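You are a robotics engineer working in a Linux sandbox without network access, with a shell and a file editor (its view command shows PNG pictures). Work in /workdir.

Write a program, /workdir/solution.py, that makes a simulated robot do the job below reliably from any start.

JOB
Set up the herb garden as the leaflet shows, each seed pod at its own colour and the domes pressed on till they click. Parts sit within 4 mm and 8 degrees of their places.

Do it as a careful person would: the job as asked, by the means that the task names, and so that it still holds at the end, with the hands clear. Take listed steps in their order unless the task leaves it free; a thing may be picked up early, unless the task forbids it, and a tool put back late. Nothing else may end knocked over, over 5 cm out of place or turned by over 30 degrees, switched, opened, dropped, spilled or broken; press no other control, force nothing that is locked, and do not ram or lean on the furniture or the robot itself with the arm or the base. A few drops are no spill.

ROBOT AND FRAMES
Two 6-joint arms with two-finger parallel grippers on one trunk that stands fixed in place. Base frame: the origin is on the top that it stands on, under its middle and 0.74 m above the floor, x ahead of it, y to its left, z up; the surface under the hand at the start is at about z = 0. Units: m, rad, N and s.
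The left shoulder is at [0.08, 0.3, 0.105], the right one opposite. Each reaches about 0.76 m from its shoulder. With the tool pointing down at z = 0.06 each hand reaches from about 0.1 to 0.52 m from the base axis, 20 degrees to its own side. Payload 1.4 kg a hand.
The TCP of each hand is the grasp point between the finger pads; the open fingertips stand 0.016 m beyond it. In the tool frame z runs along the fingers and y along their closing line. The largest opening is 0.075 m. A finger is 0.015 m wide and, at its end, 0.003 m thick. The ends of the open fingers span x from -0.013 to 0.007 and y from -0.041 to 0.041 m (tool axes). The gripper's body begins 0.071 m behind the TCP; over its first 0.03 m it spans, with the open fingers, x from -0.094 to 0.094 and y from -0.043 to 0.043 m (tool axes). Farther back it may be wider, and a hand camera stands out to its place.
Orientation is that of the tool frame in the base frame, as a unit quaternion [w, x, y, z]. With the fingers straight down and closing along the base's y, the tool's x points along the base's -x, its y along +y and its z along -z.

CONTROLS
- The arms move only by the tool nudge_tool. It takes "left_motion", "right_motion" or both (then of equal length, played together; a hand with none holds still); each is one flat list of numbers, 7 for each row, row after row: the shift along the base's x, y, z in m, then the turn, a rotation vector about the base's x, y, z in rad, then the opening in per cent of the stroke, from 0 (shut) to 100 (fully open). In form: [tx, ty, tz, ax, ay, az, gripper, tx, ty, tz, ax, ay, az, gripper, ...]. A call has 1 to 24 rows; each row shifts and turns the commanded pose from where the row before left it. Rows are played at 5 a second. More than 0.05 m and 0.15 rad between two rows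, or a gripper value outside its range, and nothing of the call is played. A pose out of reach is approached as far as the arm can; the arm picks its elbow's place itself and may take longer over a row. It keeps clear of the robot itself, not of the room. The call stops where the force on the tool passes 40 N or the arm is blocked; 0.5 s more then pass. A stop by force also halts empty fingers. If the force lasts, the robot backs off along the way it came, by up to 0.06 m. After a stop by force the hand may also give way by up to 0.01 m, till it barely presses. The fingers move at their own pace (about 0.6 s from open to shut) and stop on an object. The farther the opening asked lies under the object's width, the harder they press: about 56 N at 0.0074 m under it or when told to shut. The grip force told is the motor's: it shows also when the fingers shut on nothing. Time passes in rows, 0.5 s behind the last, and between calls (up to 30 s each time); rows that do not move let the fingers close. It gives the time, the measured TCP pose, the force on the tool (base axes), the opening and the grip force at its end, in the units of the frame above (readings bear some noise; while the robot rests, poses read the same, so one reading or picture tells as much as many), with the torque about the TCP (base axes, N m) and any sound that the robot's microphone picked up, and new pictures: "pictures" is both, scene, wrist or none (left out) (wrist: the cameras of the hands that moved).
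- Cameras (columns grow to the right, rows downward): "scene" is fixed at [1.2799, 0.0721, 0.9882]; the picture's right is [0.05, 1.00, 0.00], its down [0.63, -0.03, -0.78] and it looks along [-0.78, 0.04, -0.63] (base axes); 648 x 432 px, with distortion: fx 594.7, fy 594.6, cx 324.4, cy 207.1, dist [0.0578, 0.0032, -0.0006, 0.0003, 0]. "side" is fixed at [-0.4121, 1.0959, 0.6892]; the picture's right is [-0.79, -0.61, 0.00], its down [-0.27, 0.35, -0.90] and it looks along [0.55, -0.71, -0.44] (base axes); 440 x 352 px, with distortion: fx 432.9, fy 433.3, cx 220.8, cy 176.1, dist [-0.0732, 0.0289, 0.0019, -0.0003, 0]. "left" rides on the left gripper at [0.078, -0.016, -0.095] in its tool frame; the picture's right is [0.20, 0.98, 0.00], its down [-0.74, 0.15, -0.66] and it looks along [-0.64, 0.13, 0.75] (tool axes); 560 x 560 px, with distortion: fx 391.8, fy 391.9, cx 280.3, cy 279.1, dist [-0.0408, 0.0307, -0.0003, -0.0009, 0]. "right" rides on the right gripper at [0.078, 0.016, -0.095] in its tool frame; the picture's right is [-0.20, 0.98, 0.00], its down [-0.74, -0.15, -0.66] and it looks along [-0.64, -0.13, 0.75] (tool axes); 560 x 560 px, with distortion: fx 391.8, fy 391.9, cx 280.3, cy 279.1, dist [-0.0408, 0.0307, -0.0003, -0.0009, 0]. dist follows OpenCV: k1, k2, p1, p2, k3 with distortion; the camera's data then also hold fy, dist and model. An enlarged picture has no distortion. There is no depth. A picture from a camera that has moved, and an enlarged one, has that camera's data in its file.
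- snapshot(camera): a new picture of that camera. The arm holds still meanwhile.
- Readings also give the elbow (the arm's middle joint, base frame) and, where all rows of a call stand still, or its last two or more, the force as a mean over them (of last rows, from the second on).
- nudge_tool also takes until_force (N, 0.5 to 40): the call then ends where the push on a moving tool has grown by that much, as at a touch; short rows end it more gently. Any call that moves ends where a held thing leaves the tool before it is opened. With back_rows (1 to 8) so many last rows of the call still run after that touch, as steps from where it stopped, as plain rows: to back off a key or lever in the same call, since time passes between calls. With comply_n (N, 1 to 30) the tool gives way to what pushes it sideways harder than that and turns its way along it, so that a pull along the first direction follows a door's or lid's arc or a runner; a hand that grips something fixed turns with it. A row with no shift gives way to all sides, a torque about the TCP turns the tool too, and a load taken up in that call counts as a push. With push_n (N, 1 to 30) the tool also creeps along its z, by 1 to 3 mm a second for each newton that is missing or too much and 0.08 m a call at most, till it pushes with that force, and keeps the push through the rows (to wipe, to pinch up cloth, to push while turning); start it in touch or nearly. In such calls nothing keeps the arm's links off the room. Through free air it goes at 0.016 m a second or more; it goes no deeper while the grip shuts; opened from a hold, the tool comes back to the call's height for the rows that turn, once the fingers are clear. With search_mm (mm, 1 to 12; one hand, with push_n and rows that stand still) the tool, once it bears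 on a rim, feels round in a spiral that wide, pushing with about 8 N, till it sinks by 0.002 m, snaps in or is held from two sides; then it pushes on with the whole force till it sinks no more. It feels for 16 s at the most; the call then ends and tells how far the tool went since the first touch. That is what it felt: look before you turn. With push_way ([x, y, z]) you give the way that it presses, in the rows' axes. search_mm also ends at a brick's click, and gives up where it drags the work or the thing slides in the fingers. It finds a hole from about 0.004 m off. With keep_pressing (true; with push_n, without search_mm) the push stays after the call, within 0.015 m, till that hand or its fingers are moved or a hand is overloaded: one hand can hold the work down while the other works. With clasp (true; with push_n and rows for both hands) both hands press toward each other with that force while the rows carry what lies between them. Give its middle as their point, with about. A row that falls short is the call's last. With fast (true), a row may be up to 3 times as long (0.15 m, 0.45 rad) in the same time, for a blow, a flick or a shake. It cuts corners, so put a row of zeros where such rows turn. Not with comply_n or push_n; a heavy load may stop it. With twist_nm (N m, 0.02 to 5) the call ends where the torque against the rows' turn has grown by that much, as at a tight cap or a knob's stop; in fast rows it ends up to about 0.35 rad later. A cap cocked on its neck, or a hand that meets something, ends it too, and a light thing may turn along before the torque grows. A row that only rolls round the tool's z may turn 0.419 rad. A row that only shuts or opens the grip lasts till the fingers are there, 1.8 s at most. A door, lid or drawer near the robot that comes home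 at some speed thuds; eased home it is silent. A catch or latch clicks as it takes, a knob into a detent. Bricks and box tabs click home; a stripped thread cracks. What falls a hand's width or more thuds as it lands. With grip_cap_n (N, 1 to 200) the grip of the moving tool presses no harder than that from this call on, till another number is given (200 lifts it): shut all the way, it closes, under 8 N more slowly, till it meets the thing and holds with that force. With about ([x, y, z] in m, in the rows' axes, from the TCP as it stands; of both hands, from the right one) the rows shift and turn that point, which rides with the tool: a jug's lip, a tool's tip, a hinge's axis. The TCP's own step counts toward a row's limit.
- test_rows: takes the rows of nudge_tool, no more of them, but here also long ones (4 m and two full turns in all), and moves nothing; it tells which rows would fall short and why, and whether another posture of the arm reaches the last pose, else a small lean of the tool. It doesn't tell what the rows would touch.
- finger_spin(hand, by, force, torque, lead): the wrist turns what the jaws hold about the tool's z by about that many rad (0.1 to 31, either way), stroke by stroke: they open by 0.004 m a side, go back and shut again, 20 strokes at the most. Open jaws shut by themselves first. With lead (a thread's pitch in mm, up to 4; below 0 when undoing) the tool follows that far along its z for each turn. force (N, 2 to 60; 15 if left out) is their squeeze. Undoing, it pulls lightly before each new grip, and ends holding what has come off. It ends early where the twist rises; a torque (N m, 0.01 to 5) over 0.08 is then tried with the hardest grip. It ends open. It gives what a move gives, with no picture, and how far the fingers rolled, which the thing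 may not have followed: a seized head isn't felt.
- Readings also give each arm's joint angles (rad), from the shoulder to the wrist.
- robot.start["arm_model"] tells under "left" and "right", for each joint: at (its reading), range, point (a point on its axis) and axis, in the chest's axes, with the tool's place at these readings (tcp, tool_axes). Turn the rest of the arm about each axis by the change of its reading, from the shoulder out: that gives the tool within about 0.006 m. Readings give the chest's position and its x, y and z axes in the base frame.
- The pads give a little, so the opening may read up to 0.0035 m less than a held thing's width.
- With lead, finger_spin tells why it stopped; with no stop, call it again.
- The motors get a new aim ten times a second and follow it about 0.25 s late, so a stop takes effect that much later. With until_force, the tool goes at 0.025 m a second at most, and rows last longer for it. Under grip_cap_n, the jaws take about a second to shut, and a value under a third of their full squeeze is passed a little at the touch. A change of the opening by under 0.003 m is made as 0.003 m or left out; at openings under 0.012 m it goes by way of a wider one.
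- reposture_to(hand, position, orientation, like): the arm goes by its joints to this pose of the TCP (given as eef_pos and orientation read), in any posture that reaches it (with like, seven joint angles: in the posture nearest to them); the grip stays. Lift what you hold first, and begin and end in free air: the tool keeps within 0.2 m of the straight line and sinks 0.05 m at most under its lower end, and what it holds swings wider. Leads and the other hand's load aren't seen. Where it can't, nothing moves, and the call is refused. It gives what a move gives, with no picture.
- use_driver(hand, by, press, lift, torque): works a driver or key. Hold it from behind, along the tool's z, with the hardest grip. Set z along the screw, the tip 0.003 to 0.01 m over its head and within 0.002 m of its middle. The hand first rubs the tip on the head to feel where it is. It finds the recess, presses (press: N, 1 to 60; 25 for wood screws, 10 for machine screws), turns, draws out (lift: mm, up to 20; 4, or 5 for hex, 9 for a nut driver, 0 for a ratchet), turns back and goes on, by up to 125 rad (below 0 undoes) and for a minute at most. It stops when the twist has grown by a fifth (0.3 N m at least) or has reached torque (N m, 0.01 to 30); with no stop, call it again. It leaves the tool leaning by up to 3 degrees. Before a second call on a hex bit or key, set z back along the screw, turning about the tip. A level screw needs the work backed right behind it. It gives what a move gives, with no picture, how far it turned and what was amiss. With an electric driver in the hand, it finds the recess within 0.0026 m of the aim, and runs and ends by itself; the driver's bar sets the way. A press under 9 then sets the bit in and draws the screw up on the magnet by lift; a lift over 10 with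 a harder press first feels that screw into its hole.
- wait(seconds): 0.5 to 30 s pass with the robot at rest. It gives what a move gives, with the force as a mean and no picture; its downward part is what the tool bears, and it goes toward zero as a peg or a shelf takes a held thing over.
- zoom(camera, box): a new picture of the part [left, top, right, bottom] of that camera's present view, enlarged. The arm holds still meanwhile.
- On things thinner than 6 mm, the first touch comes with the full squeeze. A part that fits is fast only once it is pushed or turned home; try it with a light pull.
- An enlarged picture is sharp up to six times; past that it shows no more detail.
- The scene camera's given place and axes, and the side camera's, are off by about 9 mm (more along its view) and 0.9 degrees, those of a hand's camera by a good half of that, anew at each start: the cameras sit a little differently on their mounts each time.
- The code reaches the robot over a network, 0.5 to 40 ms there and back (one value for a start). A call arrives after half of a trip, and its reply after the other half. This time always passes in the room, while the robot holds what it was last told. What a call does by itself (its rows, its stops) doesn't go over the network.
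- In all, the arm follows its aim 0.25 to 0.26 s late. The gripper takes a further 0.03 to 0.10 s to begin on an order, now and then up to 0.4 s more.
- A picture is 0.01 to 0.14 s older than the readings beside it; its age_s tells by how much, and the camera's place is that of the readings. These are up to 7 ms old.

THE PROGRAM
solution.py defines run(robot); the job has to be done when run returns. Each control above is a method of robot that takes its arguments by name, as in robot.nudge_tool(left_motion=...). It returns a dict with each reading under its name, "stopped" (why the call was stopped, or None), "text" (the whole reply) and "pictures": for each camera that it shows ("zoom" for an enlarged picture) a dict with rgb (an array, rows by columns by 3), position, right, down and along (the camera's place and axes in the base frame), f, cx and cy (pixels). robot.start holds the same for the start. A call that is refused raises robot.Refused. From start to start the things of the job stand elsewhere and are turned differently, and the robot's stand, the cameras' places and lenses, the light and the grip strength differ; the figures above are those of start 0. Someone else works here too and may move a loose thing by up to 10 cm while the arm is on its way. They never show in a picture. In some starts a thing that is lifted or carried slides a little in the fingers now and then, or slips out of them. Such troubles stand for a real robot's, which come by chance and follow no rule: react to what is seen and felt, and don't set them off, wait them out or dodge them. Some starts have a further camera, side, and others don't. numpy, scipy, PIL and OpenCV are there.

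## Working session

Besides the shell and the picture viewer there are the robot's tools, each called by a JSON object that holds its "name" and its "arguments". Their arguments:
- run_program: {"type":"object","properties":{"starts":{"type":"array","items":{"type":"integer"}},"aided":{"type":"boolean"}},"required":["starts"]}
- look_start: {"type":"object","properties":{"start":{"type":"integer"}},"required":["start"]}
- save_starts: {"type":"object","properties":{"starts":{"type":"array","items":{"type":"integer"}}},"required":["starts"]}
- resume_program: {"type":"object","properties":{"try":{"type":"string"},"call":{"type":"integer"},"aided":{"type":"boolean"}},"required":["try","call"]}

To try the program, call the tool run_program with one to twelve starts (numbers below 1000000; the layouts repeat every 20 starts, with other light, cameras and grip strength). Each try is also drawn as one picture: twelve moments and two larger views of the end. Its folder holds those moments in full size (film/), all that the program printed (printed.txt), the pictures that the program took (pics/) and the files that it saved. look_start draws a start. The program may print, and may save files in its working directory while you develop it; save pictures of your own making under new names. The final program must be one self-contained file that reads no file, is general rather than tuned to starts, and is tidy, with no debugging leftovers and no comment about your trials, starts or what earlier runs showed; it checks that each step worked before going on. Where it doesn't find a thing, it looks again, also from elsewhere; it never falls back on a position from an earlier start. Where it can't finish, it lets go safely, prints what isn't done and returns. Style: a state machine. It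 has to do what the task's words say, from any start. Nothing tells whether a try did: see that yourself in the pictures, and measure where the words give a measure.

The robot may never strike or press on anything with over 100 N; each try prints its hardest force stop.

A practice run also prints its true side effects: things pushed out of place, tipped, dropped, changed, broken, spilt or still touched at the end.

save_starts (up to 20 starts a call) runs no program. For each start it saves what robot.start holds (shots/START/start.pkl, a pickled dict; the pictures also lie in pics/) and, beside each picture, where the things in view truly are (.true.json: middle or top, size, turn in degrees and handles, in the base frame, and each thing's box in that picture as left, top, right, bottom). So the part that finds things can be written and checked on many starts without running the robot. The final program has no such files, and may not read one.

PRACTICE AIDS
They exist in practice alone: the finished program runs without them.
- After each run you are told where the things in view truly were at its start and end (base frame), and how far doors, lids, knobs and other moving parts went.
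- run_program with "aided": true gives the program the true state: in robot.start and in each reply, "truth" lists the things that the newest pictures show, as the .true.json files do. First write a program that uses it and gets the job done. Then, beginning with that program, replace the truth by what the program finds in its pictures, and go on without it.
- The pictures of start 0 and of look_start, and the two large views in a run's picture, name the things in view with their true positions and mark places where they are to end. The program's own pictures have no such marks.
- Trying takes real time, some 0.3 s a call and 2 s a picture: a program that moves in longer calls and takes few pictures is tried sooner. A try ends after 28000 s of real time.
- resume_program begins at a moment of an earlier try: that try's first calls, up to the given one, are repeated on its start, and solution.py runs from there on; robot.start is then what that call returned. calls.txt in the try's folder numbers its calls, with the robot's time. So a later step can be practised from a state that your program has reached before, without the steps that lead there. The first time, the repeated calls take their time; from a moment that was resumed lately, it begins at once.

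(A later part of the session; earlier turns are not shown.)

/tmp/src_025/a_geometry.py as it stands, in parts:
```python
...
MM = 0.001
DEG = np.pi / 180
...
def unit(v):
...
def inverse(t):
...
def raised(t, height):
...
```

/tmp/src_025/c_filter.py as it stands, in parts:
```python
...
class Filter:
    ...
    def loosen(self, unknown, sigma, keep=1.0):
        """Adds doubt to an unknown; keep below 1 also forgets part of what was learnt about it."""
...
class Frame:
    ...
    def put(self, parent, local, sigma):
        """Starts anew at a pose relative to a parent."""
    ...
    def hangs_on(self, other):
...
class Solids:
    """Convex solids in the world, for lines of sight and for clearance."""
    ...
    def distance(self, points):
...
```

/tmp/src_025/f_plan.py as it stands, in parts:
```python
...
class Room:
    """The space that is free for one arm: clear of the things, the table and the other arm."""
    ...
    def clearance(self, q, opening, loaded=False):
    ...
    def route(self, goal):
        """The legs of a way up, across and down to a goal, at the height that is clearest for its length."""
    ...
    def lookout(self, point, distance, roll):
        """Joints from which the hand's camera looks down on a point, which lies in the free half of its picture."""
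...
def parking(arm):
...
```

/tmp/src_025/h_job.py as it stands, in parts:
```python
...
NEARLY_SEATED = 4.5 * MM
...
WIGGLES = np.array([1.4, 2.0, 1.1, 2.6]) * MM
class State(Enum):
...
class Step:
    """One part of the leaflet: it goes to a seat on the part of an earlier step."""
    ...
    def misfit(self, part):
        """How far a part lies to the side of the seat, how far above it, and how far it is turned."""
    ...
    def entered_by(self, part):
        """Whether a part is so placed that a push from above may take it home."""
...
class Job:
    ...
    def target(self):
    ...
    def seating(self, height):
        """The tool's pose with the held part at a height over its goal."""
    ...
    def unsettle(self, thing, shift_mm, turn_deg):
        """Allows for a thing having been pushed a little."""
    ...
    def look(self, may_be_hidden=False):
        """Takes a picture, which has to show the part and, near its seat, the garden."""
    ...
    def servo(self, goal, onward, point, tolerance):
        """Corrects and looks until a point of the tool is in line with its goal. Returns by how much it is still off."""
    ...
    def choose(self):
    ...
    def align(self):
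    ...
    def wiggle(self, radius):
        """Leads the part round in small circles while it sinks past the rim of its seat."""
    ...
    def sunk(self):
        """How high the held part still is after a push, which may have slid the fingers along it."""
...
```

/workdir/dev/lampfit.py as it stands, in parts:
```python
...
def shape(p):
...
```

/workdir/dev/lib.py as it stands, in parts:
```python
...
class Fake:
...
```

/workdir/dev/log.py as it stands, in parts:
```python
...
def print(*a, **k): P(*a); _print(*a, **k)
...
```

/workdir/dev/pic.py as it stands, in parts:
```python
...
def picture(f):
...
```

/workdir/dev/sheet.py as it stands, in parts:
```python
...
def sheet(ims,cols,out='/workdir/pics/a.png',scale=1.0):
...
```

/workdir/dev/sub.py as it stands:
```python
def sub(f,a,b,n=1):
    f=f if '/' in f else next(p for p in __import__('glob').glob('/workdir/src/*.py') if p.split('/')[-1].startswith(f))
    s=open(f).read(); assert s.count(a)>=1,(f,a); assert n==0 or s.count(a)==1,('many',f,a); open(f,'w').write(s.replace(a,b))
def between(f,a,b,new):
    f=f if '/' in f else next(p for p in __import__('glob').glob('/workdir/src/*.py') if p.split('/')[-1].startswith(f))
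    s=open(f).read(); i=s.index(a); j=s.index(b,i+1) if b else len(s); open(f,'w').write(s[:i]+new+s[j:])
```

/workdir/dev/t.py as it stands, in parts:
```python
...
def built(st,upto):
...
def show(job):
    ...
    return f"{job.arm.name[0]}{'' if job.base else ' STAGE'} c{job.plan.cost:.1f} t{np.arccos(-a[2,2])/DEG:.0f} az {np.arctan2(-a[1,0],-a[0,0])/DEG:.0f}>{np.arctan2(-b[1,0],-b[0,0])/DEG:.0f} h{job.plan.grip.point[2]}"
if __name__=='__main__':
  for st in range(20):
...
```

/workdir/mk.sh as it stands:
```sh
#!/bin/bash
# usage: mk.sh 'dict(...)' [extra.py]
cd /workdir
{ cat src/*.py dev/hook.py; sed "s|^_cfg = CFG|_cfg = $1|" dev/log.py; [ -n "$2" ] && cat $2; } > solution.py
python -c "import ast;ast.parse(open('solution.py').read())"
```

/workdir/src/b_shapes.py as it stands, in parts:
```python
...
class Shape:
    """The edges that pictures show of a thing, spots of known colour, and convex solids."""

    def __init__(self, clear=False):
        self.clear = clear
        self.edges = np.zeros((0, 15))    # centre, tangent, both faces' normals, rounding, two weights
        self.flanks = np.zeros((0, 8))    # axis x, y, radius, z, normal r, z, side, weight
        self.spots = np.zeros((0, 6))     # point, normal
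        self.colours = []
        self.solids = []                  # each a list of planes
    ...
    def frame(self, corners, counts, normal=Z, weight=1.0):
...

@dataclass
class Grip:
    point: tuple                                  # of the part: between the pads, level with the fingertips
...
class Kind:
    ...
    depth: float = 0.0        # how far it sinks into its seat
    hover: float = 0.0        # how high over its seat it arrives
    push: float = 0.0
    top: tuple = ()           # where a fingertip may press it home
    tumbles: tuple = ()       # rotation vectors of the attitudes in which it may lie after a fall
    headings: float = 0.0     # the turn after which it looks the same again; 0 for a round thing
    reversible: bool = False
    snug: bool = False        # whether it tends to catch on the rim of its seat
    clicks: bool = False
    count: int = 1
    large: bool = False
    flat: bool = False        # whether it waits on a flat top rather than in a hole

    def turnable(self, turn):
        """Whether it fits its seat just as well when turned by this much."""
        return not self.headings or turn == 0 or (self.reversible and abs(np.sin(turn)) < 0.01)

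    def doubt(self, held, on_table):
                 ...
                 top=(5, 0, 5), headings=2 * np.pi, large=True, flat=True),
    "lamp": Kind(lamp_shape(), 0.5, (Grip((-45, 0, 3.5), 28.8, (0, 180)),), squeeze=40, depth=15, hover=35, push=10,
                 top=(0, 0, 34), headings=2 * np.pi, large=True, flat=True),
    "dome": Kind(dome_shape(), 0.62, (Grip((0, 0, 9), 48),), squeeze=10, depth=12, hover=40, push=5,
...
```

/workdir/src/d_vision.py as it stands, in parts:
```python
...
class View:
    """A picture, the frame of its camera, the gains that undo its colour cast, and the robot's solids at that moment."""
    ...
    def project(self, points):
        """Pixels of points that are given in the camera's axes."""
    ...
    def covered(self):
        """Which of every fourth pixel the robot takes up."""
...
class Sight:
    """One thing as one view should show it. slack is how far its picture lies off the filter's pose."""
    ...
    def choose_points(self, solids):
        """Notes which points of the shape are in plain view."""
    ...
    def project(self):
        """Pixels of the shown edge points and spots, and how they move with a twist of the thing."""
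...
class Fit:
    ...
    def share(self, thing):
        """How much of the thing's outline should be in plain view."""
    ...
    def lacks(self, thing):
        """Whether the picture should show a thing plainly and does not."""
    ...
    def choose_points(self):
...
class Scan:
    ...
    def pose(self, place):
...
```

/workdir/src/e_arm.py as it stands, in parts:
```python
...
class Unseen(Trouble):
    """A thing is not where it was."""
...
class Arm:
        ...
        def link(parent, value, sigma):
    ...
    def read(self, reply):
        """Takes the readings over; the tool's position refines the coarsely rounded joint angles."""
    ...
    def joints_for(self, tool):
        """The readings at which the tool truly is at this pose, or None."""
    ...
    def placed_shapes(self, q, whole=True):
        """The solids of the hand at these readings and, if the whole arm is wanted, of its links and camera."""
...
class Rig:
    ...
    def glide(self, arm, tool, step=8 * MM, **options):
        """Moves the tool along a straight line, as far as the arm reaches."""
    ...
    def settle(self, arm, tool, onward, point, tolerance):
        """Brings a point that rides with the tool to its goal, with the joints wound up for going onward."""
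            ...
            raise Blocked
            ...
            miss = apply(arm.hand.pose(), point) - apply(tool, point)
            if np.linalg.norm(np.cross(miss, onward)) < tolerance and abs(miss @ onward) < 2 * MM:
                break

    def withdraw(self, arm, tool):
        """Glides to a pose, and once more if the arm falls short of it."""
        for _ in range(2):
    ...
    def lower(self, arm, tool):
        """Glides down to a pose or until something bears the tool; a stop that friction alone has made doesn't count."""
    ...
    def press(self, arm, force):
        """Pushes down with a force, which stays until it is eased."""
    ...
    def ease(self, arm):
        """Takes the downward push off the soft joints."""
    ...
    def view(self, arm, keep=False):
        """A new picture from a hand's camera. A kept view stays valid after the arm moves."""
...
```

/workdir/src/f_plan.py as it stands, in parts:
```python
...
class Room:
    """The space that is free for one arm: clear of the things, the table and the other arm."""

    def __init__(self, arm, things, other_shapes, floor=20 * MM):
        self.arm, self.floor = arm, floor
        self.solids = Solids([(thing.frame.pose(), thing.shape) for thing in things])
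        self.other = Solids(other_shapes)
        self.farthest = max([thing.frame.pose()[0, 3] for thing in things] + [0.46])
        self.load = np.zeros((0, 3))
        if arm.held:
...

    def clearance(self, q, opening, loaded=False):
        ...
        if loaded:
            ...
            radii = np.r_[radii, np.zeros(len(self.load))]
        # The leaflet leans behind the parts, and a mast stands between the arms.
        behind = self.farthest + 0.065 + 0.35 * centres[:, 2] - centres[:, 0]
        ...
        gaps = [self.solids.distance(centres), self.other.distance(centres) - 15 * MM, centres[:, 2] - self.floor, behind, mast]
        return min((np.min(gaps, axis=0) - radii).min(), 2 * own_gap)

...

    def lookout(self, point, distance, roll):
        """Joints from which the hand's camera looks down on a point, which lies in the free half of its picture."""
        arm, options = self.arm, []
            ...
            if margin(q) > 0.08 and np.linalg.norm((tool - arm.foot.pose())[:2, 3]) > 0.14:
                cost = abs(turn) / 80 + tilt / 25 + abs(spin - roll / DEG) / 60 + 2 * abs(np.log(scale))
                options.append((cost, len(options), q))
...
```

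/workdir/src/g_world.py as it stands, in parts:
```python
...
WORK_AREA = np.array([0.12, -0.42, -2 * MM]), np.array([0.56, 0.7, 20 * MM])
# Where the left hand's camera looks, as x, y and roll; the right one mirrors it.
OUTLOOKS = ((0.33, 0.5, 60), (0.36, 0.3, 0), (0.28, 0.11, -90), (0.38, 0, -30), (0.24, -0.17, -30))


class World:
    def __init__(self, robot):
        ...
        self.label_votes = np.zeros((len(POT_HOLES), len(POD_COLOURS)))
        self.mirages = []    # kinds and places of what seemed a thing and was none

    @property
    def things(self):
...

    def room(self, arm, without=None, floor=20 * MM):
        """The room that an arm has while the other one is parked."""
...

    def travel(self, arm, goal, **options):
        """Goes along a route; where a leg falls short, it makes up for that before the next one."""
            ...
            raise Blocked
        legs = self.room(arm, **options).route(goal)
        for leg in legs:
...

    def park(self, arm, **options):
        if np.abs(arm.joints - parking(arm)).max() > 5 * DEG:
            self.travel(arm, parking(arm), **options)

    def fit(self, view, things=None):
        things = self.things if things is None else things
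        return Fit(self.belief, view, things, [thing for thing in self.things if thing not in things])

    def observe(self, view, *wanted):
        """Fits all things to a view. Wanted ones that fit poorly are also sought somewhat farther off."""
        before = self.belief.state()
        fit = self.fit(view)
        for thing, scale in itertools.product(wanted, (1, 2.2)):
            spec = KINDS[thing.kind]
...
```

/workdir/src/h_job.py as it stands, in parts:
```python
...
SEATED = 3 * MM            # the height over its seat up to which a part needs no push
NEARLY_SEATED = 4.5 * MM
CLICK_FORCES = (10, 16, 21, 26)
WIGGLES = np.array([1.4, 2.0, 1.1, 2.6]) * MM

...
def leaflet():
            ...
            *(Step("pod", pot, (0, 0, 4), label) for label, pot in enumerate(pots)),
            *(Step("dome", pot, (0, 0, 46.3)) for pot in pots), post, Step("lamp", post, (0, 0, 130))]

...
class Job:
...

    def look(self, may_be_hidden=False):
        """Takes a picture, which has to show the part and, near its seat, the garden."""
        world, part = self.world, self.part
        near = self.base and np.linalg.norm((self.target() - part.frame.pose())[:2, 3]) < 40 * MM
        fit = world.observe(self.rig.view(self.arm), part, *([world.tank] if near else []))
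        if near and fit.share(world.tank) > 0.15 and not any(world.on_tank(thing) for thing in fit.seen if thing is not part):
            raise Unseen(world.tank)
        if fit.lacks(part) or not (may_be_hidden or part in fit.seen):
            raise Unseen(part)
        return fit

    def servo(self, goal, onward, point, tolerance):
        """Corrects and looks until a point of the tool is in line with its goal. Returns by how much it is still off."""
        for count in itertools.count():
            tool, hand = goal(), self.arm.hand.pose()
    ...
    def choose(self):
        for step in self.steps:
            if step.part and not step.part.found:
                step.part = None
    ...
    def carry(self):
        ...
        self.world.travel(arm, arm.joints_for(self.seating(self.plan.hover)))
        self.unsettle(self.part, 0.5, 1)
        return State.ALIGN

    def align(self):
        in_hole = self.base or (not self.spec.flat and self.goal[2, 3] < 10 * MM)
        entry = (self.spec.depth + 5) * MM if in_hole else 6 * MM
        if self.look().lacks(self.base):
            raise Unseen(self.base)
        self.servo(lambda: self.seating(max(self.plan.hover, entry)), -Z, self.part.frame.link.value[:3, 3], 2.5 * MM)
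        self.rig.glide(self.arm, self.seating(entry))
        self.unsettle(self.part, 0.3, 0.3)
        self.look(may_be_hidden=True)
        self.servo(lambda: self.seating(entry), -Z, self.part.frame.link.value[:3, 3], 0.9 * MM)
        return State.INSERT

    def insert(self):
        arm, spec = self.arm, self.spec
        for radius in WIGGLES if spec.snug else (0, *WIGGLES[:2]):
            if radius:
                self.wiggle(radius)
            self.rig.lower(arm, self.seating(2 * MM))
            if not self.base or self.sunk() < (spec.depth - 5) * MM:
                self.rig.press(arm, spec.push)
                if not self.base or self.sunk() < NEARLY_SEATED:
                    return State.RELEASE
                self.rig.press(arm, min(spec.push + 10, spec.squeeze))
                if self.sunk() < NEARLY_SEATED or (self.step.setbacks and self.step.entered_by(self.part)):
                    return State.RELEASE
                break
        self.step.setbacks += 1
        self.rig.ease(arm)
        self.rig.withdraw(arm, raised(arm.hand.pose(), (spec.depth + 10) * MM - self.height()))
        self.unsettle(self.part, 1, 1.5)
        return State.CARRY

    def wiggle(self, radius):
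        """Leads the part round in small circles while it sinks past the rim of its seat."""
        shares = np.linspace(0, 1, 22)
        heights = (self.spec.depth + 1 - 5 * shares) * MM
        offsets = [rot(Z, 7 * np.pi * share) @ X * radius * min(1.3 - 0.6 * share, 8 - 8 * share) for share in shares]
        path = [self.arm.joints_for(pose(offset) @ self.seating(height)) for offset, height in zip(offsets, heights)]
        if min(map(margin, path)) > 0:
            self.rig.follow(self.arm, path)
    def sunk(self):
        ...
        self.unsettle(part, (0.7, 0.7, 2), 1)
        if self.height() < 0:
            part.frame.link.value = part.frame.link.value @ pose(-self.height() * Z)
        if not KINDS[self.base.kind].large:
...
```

View /workdir/pics/a.png

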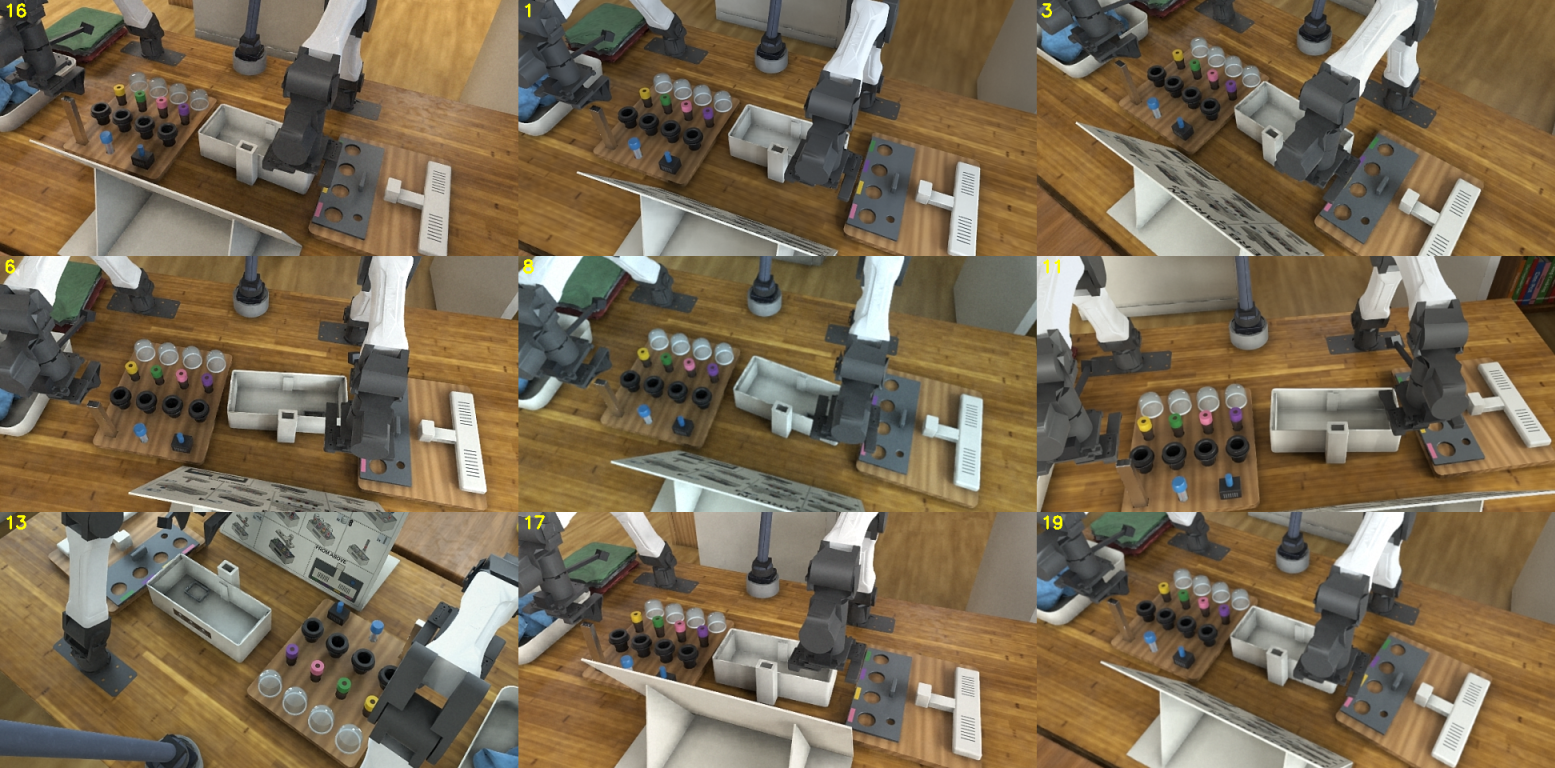

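```bash
cd /workdir && cat > /tmp/ed.py <<'EOF'
exec(open('/workdir/dev/sub.py').read())
# room bounds
sub('f','''    """The space that is free for one arm: clear of the things, the table and the other arm."""

    def __init__(self, arm, things, other_shapes, floor=20 * MM):
        self.arm, self.floor = arm, floor
''','''    """The space that is free for one arm: clear of the things, the table, the other arm and what may stand around."""

    def __init__(self, arm, things, other_shapes, bounds, floor):
        self.arm, self.bounds, self.floor = arm, bounds, floor
''')
sub('f','''        self.farthest = max([thing.frame.pose()[0, 3] for thing in things] + [0.46])
''','')
between('f','        # The leaflet leans behind','        return min((np.min(gaps','''        # The leaflet leans behind the parts, other things may lie beside them, and a mast stands between the arms.
        (x, y, z), (low, high) = centres.T, self.bounds
        behind = high[0] + 0.05 + 0.35 * z - x
        beside = np.maximum(np.minimum(y - low[1], high[1] - y) + 0.11, z - 0.1)
        gaps = [self.solids.distance(centres), self.other.distance(centres) - 15 * MM, z - self.floor, behind, beside, np.hypot(x, y) - 0.06]
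''')
sub('f','''    def lookout(self, point, distance, roll):
        """Joints from which the hand's camera looks down on a point, which lies in the free half of its picture."""''','''    def lookout(self, point, distance, roll, slant=0.0):
        """Joints from which the hand's camera has a point in the free half of its picture, or None."""''')
sub('f','cost = abs(turn) / 80 + tilt / 25 +','cost = abs(turn) / 80 + abs(tilt - slant / DEG) / 25 +')
sub('g','''        self.mirages = []    # kinds and places of what seemed a thing and was none
''','''        self.mirages = []    # kinds and places of what seemed a thing and was none
        self.bounds = ()     # two corners of where things have been seen on the table
''')
between('g','    def room(self, arm','    def travel','''    def note_bounds(self):
        points = [point for thing in self.things if thing.frame.parent is None for point in thing.points()]
        if points:
            self.bounds = np.min([*self.bounds, *points], axis=0), np.max([*self.bounds, *points], axis=0)

    def room(self, arm, without=None, floor=20 * MM, alone=True):
        """The room that an arm has; alone, that is, once the other one is parked."""
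        other = self.rig.other(arm)
        moving = [arm.hand] + ([without.frame] if without else [])
        things = [thing for thing in self.things if not any(thing.frame.hangs_on(frame) for frame in moving)]
        return Room(arm, things, other.placed_shapes(parking(other) if alone else other.joints), self.bounds or WORK_AREA, floor)

''')
sub('g','legs = self.room(arm, **options).route(goal)','legs = self.room(arm, alone=False, **options).route(goal)')
between('g','    def park(self','    def fit(','''    def park(self, arm, **options):
        if not parked(arm):
            self.travel(arm, parking(arm), **options)

    def watch(self, arm, point):
        """Points an arm's camera at a place from the side, for as long as the other arm works there."""
        q = self.room(arm, floor=0.1, alone=False).lookout(point, 0.25, WATCH_ROLL * arm.side, WATCH_SLANT)
        if q is not None:
            self.travel(arm, q)
            for each in self.rig.arms:
                self.belief.loosen(each.chain.link, np.full(6, 0.3 * DEG))

''')
sub('g','''(0.38, 0, -30), (0.24, -0.17, -30))
''','''(0.38, 0, -30), (0.24, -0.17, -30))
WATCH_ROLL, WATCH_SLANT = 60 * DEG, 40 * DEG
''')
sub('f','''@dataclass
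class Plan:''','''def parked(arm):
    return np.abs(arm.joints - parking(arm)).max() < 5 * DEG


@dataclass
class Plan:''')
sub('b','''    clicks: bool = False
''','''    hides_seat: bool = False  # from the camera of the hand that holds it
    clicks: bool = False
''')
sub('b','''squeeze=40, depth=15, hover=35, push=10,
                 top=(0, 0, 34), headings=2 * np.pi, large=True, flat=True)''','''squeeze=40, depth=18.5, hover=38, push=10,
                 top=(0, 0, 34), headings=2 * np.pi, hides_seat=True, large=True, flat=True)''')
sub('h','Step("lamp", post, (0, 0, 130))','Step("lamp", post, (0, 0, 126.5))')
between('h','    def look(self, may_be_hidden','    def servo','''    def look(self, may_be_hidden=False):
        """Takes pictures with the arms that are at work. They have to show the part and, near its seat, the garden."""
        world, part, other = self.world, self.part, self.rig.other(self.arm)
        near = self.base and np.linalg.norm((self.target() - part.frame.pose())[:2, 3]) < 40 * MM
        fits = [world.observe(self.rig.view(arm), part, *([world.tank] if near else []))
                for arm in ([self.arm] if parked(other) else [self.arm, other])]
        seen = {thing for fit in fits for thing in fit.seen}
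        if near and any(fit.share(world.tank) > 0.15 for fit in fits) and not any(map(world.on_tank, seen - {part})):
            raise Unseen(world.tank)
        if part not in seen and (not may_be_hidden or any(fit.lacks(part) for fit in fits)):
            raise Unseen(part)
        return next((fit for fit in fits[::-1] if part in fit.seen), fits[-1])

''')
sub('h','''        for step in self.steps:
            if step.part and not step.part.found:''','''        self.world.note_bounds()
        for step in self.steps:
            if step.part and not step.part.found:''')
sub('h','''        self.unsettle(self.part, 0.5, 1)
        return State.ALIGN
''','''        self.unsettle(self.part, 0.5, 1)
        if self.base and self.spec.hides_seat:
            self.world.watch(self.rig.other(arm), self.target()[:3, 3])
        return State.ALIGN
''')
between('h','    def align(self):','    def wiggle','''    def align(self):
        in_hole = self.base or (not self.spec.flat and self.goal[2, 3] < 10 * MM)
        entry, tolerance = ((self.spec.depth + 5) * MM, 0.9 * MM) if in_hole else (6 * MM, 4 * MM)
        if self.look().lacks(self.base):
            raise Unseen(self.base)
        point = self.part.frame.link.value[:3, 3]
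        self.servo(lambda: self.seating(max(self.plan.hover, entry)), -Z, point, tolerance + 1.6 * MM)
        self.rig.glide(self.arm, self.seating(entry))
        self.unsettle(self.part, 0.3, 0.3)
        self.look(may_be_hidden=True)
        self.servo(lambda: self.seating(entry), -Z, point, tolerance)
        return State.INSERT

    def insert(self):
        arm, spec, step = self.arm, self.spec, self.step
        if not self.base:
            self.rig.lower(arm, self.seating(2 * MM))
            self.rig.press(arm, spec.push)
            return State.RELEASE
        for radius in WIGGLES if spec.snug else (0, *WIGGLES[:2]):
            if radius:
                self.wiggle(radius)
            self.rig.lower(arm, self.seating(2 * MM))
            if self.sunk() < (spec.depth - 5) * MM:
                for force in (spec.push, min(spec.push + 10, spec.squeeze)):
                    self.rig.press(arm, force)
                    if self.sunk() < NEARLY_SEATED:
                        break
                aside, height, _ = step.misfit(self.part)
                if (aside < 6 * MM and abs(height) < NEARLY_SEATED) or (step.setbacks and step.entered_by(self.part)):
                    return State.RELEASE
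                break
        step.setbacks += 1
        self.rig.ease(arm)
        self.rig.withdraw(arm, raised(arm.hand.pose(), (spec.depth + 10) * MM - self.height()))
        self.unsettle(self.part, 1, 1.5)
        return State.CARRY

''')
sub('h','        if self.height() < 0:\n','        if -LONGEST_SLIDE < self.height() < 0:\n')
sub('h','NEARLY_SEATED = 4.5 * MM\n','NEARLY_SEATED = 4.5 * MM\nLONGEST_SLIDE = 9 * MM     # of the fingers along a part that they push\n')
sub('e','''            if np.linalg.norm(np.cross(miss, onward)) < tolerance and abs(miss @ onward) < 2 * MM:
                break
''','''            if np.linalg.norm(np.cross(miss, onward)) < tolerance and abs(miss @ onward) < 2 * MM:
                break
            if np.linalg.norm(miss) > 4 * MM and np.linalg.norm(arm.force) > 16:
                raise Blocked
''')
EOF
python /tmp/ed.py; cat > /tmp/v.py <<'EOF'
exec(open('/workdir/dev/t.py').read().split("if __name__")[0])
ims=[]
for st,roll,slant in ((16,60,40),(16,-60,40),(16,0,40),(16,30,40),(3,60,40),(3,30,50)):
    job=built(st,'lamp'); job.world.note_bounds(); job.choose()
    if not job.base: job.part.frame.link.value=job.goal; job.choose()
    w=job.world; arm=job.arm; other=w.rig.other(arm)
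    job.part.frame.put(arm.hand,inverse(job.plan.tool),np.zeros(6)); arm.held=job.part; arm.width=.028
    arm.chain.joints=arm.joints_for(job.seating(.038))
    q=w.room(other,floor=.1,alone=False).lookout(job.target()[:3,3],.25,roll*DEG*other.side,slant*DEG)
    other.chain.joints=q; arm.chain.joints=arm.joints_for(job.seating(.0235))
    solids = Solids([placed for each in w.rig.arms for placed in each.placed_shapes(each.joints, each is not other)])
    pic=dict(Fake(st).start['pictures']['right']); pic['rgb']=np.full((560,560,3),200,np.uint8)
    v=View(pic,other.camera,np.ones(3),solids); im=v.rgb.copy(); im[cv2.resize(v.covered.astype(np.uint8),(560,560),interpolation=0)>0]=90
    S=Solids([(t.frame.pose(),t.shape) for t in w.things if not t.shape.clear]); rep=[]
    for t in w.things:
        s=Sight(v,t); s.choose_points(S)
        if s.amount>5:
            s.project(); rep.append(f'{t.kind}:{s.share:.1f}')
            for u in s.pixels[:len(s.shown)]: cv2.circle(im,tuple(u.astype(int)),1,(255,0,0) if t.kind=='post' else (0,0,255) if t.kind=='lamp' else (0,100,0),-1)
    C=other.camera.pose(); d=unit(job.target()[:3,3]-C[:3,3])
    print(st,roll,slant,show(job),'q',q/DEG,'cam',C[:3,3]*1e3,'dir',d*100,'clear',w.room(other,alone=False).clearance(q,.075)*1e3,*rep)
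    ims.append(im[::-1,::-1])
sheet(ims,3,scale=.8)
EOF
python /tmp/v.py
```

```text
16 60 40 l c4.9 t25 az -3>-3 h3.5 q [ 53.0383  16.0577  41.4293  82.5147  89.5996 -60.4772] cam [ 321.2094 -115.4911  381.5568] dir [ 23.5176  80.7076 -54.1591] clear 26.754504525856238 yellow pod:0.5 pink pod:0.5 gauge:0.2 pot:0.3 pot:0.6 pot:0.3 tank:0.4 deck:0.4 lamp:0.7 dome:0.6 dome:0.8 dome:0.3 post:0.4
16 -60 40 l c4.9 t25 az -3>-3 h3.5 q [56.4231  8.0977 56.3317 70.6039 91.9526 61.9537] cam [147.0237  34.8733 390.13  ] dir [ 73.285   37.7463 -56.6086] clear 19.517192965307068 yellow pod:0.4 pink pod:0.5 gauge:0.6 pot:0.1 pot:0.3 pot:0.6 tank:0.2 deck:0.2 lamp:0.6 dome:0.1 dome:0.4 dome:0.8 post:0.1
16 0 40 l c4.9 t25 az -3>-3 h3.5 q [54.9846  2.3537 77.8084 49.8454 91.0136  0.8507] cam [215.8593 -48.7026 282.8941] dir [ 62.5539  71.896  -30.298 ] clear 25.61625157372611 green pod:0.4 pot:0.1 tank:0.2 deck:0.0 lamp:0.9 dome:0.1 post:0.4
16 30 40 l c4.9 t25 az -3>-3 h3.5 q [ 55.4684  10.2225  62.9934  61.7984  91.2778 -28.7219] cam [270.9216 -74.9276 309.879 ] dir [ 44.1998  80.6377 -39.293 ] clear 18.692229483578885 green pod:0.1 purple pod:0.5 pot:0.3 pot:0.5 tank:0.3 deck:0.3 lamp:0.8 dome:0.6 dome:0.8 post:0.5
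3 60 40 l c5.1 t25 az -2>-2 h3.5 q [ 42.9662  21.1631  41.4115  81.7118  70.6423 -84.7521] cam [ 405.6012 -100.5571  354.4772] dir [ -6.0121  83.849  -54.1591] clear 21.59853368185275 green pod:0.5 purple pod:0.5 yellow pod:0.5 pink pod:0.5 gauge:0.4 pump:0.1 pot:0.6 pot:0.6 pot:0.6 pot:0.5 tank:0.5 deck:0.4 lamp:0.6 dome:0.8 dome:0.8 dome:0.8 dome:0.5 post:0.4
3 30 50 l c5.1 t25 az -2>-2 h3.5 q [ 55.9438   4.9266  69.1333  60.9565  91.3686 -28.631 ] cam [256.4326 -91.7217 309.879 ] dir [ 43.7108  80.9038 -39.293 ] clear 17.43539087022087 green pod:0.1 purple pod:0.5 pot:0.3 pot:0.5 tank:0.3 deck:0.3 lamp:0.8 dome:0.6 dome:0.8 post:0.5
```

View /workdir/pics/a.png

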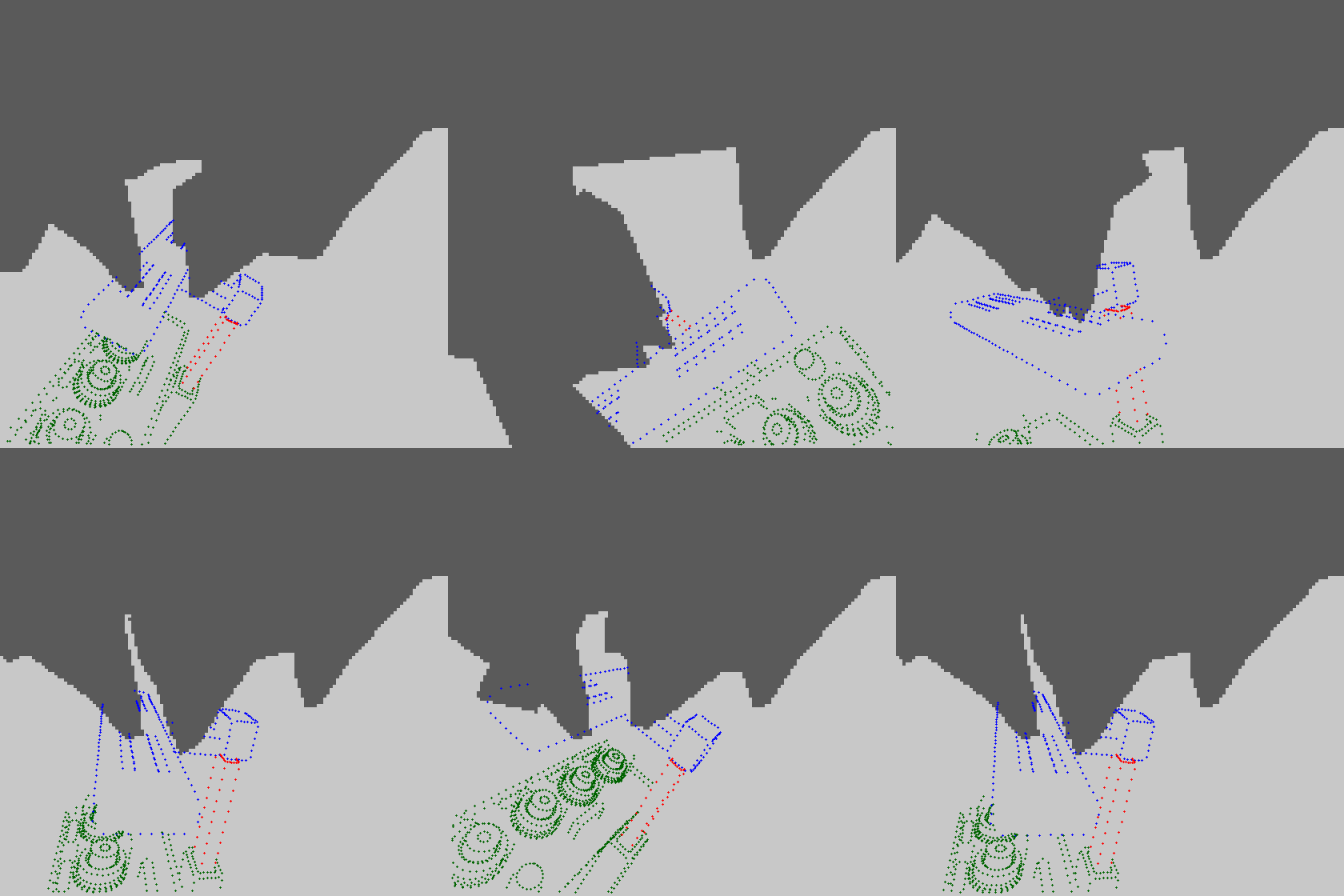

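```bash
cd /workdir && ./mk.sh "dict(draw=1,save=('CHOOSE',),limit=7)"
```

```text
(no output)
```

{"name": "run_program", "arguments": {"starts": [0,9,15,17,18,19]}}

```text
start 0: the program ran to its end; ended at 1217 s after 692 calls; force stops 0; side effects: none; picture: runs/026_start0/film.png
truly, at the start (base frame, m): herb garden tank middle [0.32, 0.151, 0.053], turned -92.0 degrees; water pump middle [0.463, -0.06, 0.043], turned -90.0 degrees; growing deck middle [0.314, 0.4, 0.03], turned -1.0 degrees; water gauge middle [0.463, -0.15, 0.039], turned -90.0 degrees; net pot middle [0.385, -0.042, 0.033], turned -90.0 degrees; basil seed pod middle [0.309, -0.166, 0.036], turned -90.0 degrees; net pot middle [0.385, -0.104, 0.033], turned -90.0 degrees; thyme seed pod middle [0.309, -0.042, 0.036], turned -90.0 degrees; net pot middle [0.385, -0.166, 0.033], turned -90.0 degrees; dill seed pod middle [0.309, -0.228, 0.036], turned -90.0 degrees; net pot middle [0.385, -0.228, 0.033], turned -90.0 degrees; chive seed pod middle [0.309, -0.104, 0.036], turned -90.0 degrees; lamp post middle [0.463, -0.228, 0.077], turned -90.0 degrees; grow lamp middle [0.316, 0.534, 0.033], turned 179.0 degrees; pod dome middle [0.235, -0.042, 0.037], turned -90.0 degrees; pod dome middle [0.235, -0.104, 0.037], turned -90.0 degrees
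truly, at the end (base frame, m): herb garden tank middle [0.32, 0.151, 0.053], turned -92.0 degrees; water pump middle [0.336, 0.215, 0.036], turned -92.0 degrees; growing deck middle [0.307, 0.152, 0.08], turned -92.0 degrees; water gauge middle [0.334, 0.066, 0.057], turned -122.0 degrees; net pot middle [0.295, 0.249, 0.059], turned -94.0 degrees; basil seed pod middle [0.293, 0.249, 0.066], turned -57.0 degrees; net pot middle [0.234, -0.095, 0.045], turned -96.0 degrees; thyme seed pod middle [0.233, -0.094, 0.052], turned -94.0 degrees; net pot middle [0.29, 0.12, 0.059], turned -84.0 degrees; dill seed pod middle [0.289, 0.119, 0.066], turned -46.0 degrees; net pot middle [0.287, 0.057, 0.059], turned -32.0 degrees; chive seed pod middle [0.287, 0.057, 0.066], turned -81.0 degrees; lamp post middle [0.463, -0.228, 0.077], turned -90.0 degrees; grow lamp middle [0.316, 0.534, 0.033], turned 179.0 degrees; pod dome middle [0.295, 0.249, 0.097], turned -47.0 degrees; pod dome middle [0.256, -0.141, 0.037], turned 130.0 degrees
Not done: dome, dome, dome, post, lamp

start 9: the program ran to its end; ended at 1514 s after 791 calls; force stops 0; side effects: none; picture: runs/026_start9/film.png
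truly, at the start (base frame, m): herb garden tank middle [0.319, 0.155, 0.053], turned -86.0 degrees; water pump middle [0.463, -0.06, 0.043], turned -90.0 degrees; growing deck middle [0.327, 0.39, 0.03], turned 2.0 degrees; water gauge middle [0.463, -0.15, 0.039], turned -90.0 degrees; net pot middle [0.385, -0.042, 0.033], turned -90.0 degrees; basil seed pod middle [0.309, -0.166, 0.036], turned -90.0 degrees; net pot middle [0.385, -0.104, 0.033], turned -90.0 degrees; thyme seed pod middle [0.309, -0.042, 0.036], turned -90.0 degrees; net pot middle [0.385, -0.166, 0.033], turned -90.0 degrees; dill seed pod middle [0.309, -0.228, 0.036], turned -90.0 degrees; net pot middle [0.385, -0.228, 0.033], turned -90.0 degrees; chive seed pod middle [0.309, -0.104, 0.036], turned -90.0 degrees; lamp post middle [0.463, -0.228, 0.077], turned -90.0 degrees; grow lamp middle [0.324, 0.525, 0.033], turned -178.0 degrees; pod dome middle [0.235, -0.042, 0.037], turned -90.0 degrees; pod dome middle [0.235, -0.104, 0.037], turned -90.0 degrees
truly, at the end (base frame, m): herb garden tank middle [0.319, 0.155, 0.053], turned -86.0 degrees; water pump middle [0.327, 0.22, 0.036], turned -85.0 degrees; growing deck middle [0.306, 0.154, 0.08], turned -86.0 degrees; water gauge middle [0.343, 0.07, 0.057], turned -12.0 degrees; net pot middle [0.282, 0.247, 0.059], turned -86.0 degrees; basil seed pod middle [0.281, 0.248, 0.066], turned -50.0 degrees; net pot middle [0.286, 0.184, 0.059], turned -67.0 degrees; thyme seed pod middle [0.285, 0.184, 0.066], turned -55.0 degrees; net pot middle [0.292, 0.12, 0.059], turned -72.0 degrees; dill seed pod middle [0.291, 0.121, 0.066], turned -41.0 degrees; net pot middle [0.296, 0.057, 0.059], turned -39.0 degrees; chive seed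 pod middle [0.295, 0.057, 0.066], turned -76.0 degrees; lamp post middle [0.463, -0.228, 0.077], turned -90.0 degrees; grow lamp middle [0.324, 0.525, 0.033], turned -178.0 degrees; pod dome middle [0.292, 0.12, 0.097], turned -132.0 degrees; pod dome middle [0.282, 0.247, 0.097], turned -41.0 degrees
Not done: dome, post, lamp

start 15: the program ran to its end; ended at 1352 s after 725 calls; force stops 0; side effects: none; picture: runs/026_start15/film.png
truly, at the start (base frame, m): herb garden tank middle [0.312, 0.158, 0.053], turned -89.0 degrees; water pump middle [0.463, -0.06, 0.043], turned -90.0 degrees; growing deck middle [0.324, 0.385, 0.03], turned 0.0 degrees; water gauge middle [0.463, -0.15, 0.039], turned -90.0 degrees; net pot middle [0.385, -0.042, 0.033], turned -90.0 degrees; basil seed pod middle [0.309, -0.166, 0.036], turned -90.0 degrees; net pot middle [0.385, -0.104, 0.033], turned -90.0 degrees; thyme seed pod middle [0.309, -0.042, 0.036], turned -90.0 degrees; net pot middle [0.385, -0.166, 0.033], turned -90.0 degrees; dill seed pod middle [0.309, -0.228, 0.036], turned -90.0 degrees; net pot middle [0.385, -0.228, 0.033], turned -90.0 degrees; chive seed pod middle [0.309, -0.104, 0.036], turned -90.0 degrees; lamp post middle [0.463, -0.228, 0.077], turned -90.0 degrees; grow lamp middle [0.324, 0.519, 0.033], turned -180.0 degrees; pod dome middle [0.235, -0.042, 0.037], turned -90.0 degrees; pod dome middle [0.235, -0.104, 0.037], turned -90.0 degrees
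truly, at the end (base frame, m): herb garden tank middle [0.312, 0.158, 0.053], turned -89.0 degrees; water pump middle [0.323, 0.223, 0.036], turned -89.0 degrees; growing deck middle [0.297, 0.158, 0.08], turned -89.0 degrees; water gauge middle [0.329, 0.074, 0.057], turned -122.0 degrees; net pot middle [0.215, 0.007, 0.027], turned -166.0 degrees; basil seed pod middle [0.217, 0.0, 0.029], turned -143.0 degrees; net pot middle [0.28, 0.191, 0.059], turned -72.0 degrees; thyme seed pod middle [0.279, 0.191, 0.066], turned -63.0 degrees; net pot middle [0.28, 0.125, 0.059], turned -68.0 degrees; dill seed pod middle [0.281, 0.126, 0.066], turned -60.0 degrees; net pot middle [0.281, 0.062, 0.059], turned -30.0 degrees; chive seed pod middle [0.281, 0.063, 0.066], turned -77.0 degrees; lamp post middle [0.463, -0.228, 0.077], turned -90.0 degrees; grow lamp middle [0.324, 0.519, 0.033], turned -180.0 degrees; pod dome middle [0.223, -0.023, 0.049], turned -128.0 degrees; pod dome middle [0.235, -0.104, 0.037], turned -90.0 degrees
Not done: pot, dome, dome, dome, dome, post, lamp

start 17: the program ran to its end; ended at 1462 s after 907 calls; force stops 0; side effects: none; picture: runs/026_start17/film.png
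truly, at the start (base frame, m): herb garden tank middle [0.361, 0.162, 0.053], turned -88.0 degrees; water pump middle [0.463, -0.06, 0.043], turned -90.0 degrees; growing deck middle [0.325, 0.398, 0.03], turned -1.0 degrees; water gauge middle [0.463, -0.15, 0.039], turned -90.0 degrees; net pot middle [0.385, -0.042, 0.033], turned -90.0 degrees; basil seed pod middle [0.309, -0.166, 0.036], turned -90.0 degrees; net pot middle [0.385, -0.104, 0.033], turned -90.0 degrees; thyme seed pod middle [0.309, -0.042, 0.036], turned -90.0 degrees; net pot middle [0.385, -0.166, 0.033], turned -90.0 degrees; dill seed pod middle [0.309, -0.228, 0.036], turned -90.0 degrees; net pot middle [0.385, -0.228, 0.033], turned -90.0 degrees; chive seed pod middle [0.309, -0.104, 0.036], turned -90.0 degrees; lamp post middle [0.463, -0.228, 0.077], turned -90.0 degrees; grow lamp middle [0.328, 0.533, 0.033], turned 179.0 degrees; pod dome middle [0.235, -0.042, 0.037], turned -90.0 degrees; pod dome middle [0.235, -0.104, 0.037], turned -90.0 degrees
truly, at the end (base frame, m): herb garden tank middle [0.361, 0.162, 0.053], turned -88.0 degrees; water pump middle [0.372, 0.226, 0.036], turned -88.0 degrees; growing deck middle [0.347, 0.161, 0.08], turned -88.0 degrees; water gauge middle [0.381, 0.078, 0.057], turned -87.0 degrees; net pot middle [0.328, 0.258, 0.059], turned -96.0 degrees; basil seed pod middle [0.328, 0.257, 0.066], turned -38.0 degrees; net pot middle [0.329, 0.192, 0.059], turned -58.0 degrees; thyme seed pod middle [0.329, 0.192, 0.066], turned -58.0 degrees; net pot middle [0.331, 0.128, 0.059], turned -66.0 degrees; dill seed pod middle [0.331, 0.129, 0.066], turned -50.0 degrees; net pot middle [0.335, 0.065, 0.059], turned -32.0 degrees; chive seed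 pod middle [0.334, 0.065, 0.066], turned -68.0 degrees; lamp post middle [0.417, 0.164, 0.138], turned -88.0 degrees; grow lamp middle [0.366, 0.162, 0.204], turned -88.0 degrees; pod dome middle [0.335, 0.065, 0.097], turned -74.0 degrees; pod dome middle [0.328, 0.258, 0.097], turned -43.0 degrees
The herb garden is set up.

start 18: the program ran to its end; ended at 1434 s after 879 calls; force stops 0; side effects: none; picture: runs/026_start18/film.png
truly, at the start (base frame, m): herb garden tank middle [0.365, 0.159, 0.053], turned -96.0 degrees; water pump middle [0.463, -0.06, 0.043], turned -90.0 degrees; growing deck middle [0.323, 0.409, 0.03], turned -3.0 degrees; water gauge middle [0.463, -0.15, 0.039], turned -90.0 degrees; net pot middle [0.385, -0.042, 0.033], turned -90.0 degrees; basil seed pod middle [0.309, -0.166, 0.036], turned -90.0 degrees; net pot middle [0.385, -0.104, 0.033], turned -90.0 degrees; thyme seed pod middle [0.309, -0.042, 0.036], turned -90.0 degrees; net pot middle [0.385, -0.166, 0.033], turned -90.0 degrees; dill seed pod middle [0.309, -0.228, 0.036], turned -90.0 degrees; net pot middle [0.385, -0.228, 0.033], turned -90.0 degrees; chive seed pod middle [0.309, -0.104, 0.036], turned -90.0 degrees; lamp post middle [0.463, -0.228, 0.077], turned -90.0 degrees; grow lamp middle [0.33, 0.543, 0.033], turned 177.0 degrees; pod dome middle [0.235, -0.042, 0.037], turned -90.0 degrees; pod dome middle [0.235, -0.104, 0.037], turned -90.0 degrees
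truly, at the end (base frame, m): herb garden tank middle [0.366, 0.159, 0.053], turned -96.0 degrees; growing deck middle [0.352, 0.16, 0.08], turned -96.0 degrees; water gauge middle [0.374, 0.072, 0.057], turned -84.0 degrees; net pot middle [0.345, 0.256, 0.059], turned -20.0 degrees; basil seed pod middle [0.344, 0.256, 0.066], turned -34.0 degrees; net pot middle [0.338, 0.193, 0.059], turned -64.0 degrees; thyme seed pod middle [0.337, 0.194, 0.066], turned -54.0 degrees; net pot middle [0.332, 0.128, 0.059], turned -61.0 degrees; dill seed pod middle [0.333, 0.128, 0.066], turned -51.0 degrees; net pot middle [0.326, 0.066, 0.059], turned -31.0 degrees; chive seed pod middle [0.326, 0.066, 0.066], turned -67.0 degrees; lamp post middle [0.215, -0.043, 0.028], turned 135.0 degrees; grow lamp middle [0.33, 0.543, 0.033], turned 177.0 degrees; pod dome middle [0.326, 0.066, 0.097], turned -81.0 degrees; pod dome middle [0.345, 0.256, 0.097], turned -66.0 degrees; pod dome middle [0.338, 0.193, 0.097], turned -82.0 degrees
Not done: post, lamp

start 19: the program ran to its end; ended at 1366 s after 803 calls; force stops 0; side effects: none; picture: runs/026_start19/film.png
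truly, at the start (base frame, m): herb garden tank middle [0.343, 0.156, 0.053], turned -89.0 degrees; water pump middle [0.463, -0.06, 0.043], turned -90.0 degrees; growing deck middle [0.304, 0.391, 0.03], turned -7.0 degrees; water gauge middle [0.463, -0.15, 0.039], turned -90.0 degrees; net pot middle [0.385, -0.042, 0.033], turned -90.0 degrees; basil seed pod middle [0.309, -0.166, 0.036], turned -90.0 degrees; net pot middle [0.385, -0.104, 0.033], turned -90.0 degrees; thyme seed pod middle [0.309, -0.042, 0.036], turned -90.0 degrees; net pot middle [0.385, -0.166, 0.033], turned -90.0 degrees; dill seed pod middle [0.309, -0.228, 0.036], turned -90.0 degrees; net pot middle [0.385, -0.228, 0.033], turned -90.0 degrees; chive seed pod middle [0.309, -0.104, 0.036], turned -90.0 degrees; lamp post middle [0.463, -0.228, 0.077], turned -90.0 degrees; grow lamp middle [0.321, 0.524, 0.033], turned 173.0 degrees; pod dome middle [0.235, -0.042, 0.037], turned -90.0 degrees; pod dome middle [0.235, -0.104, 0.037], turned -90.0 degrees
truly, at the end (base frame, m): herb garden tank middle [0.343, 0.156, 0.053], turned -89.0 degrees; water pump middle [0.355, 0.22, 0.036], turned -89.0 degrees; growing deck middle [0.328, 0.155, 0.08], turned -89.0 degrees; water gauge middle [0.362, 0.071, 0.057], turned -132.0 degrees; net pot middle [0.31, 0.249, 0.059], turned -89.0 degrees; basil seed pod middle [0.309, 0.249, 0.066], turned -43.0 degrees; net pot middle [0.312, 0.186, 0.059], turned -72.0 degrees; thyme seed pod middle [0.311, 0.186, 0.066], turned -55.0 degrees; net pot middle [0.313, 0.122, 0.059], turned -79.0 degrees; dill seed pod middle [0.314, 0.121, 0.066], turned -42.0 degrees; net pot middle [0.188, 0.382, 0.035], turned 94.0 degrees; chive seed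 pod middle [0.181, 0.38, 0.035], turned 67.0 degrees; lamp post middle [0.463, -0.228, 0.077], turned -90.0 degrees; grow lamp middle [0.321, 0.524, 0.033], turned 173.0 degrees; pod dome middle [0.31, 0.249, 0.097], turned -60.0 degrees; pod dome middle [0.312, 0.186, 0.097], turned -89.0 degrees
Not done: dome, post, lamp
```

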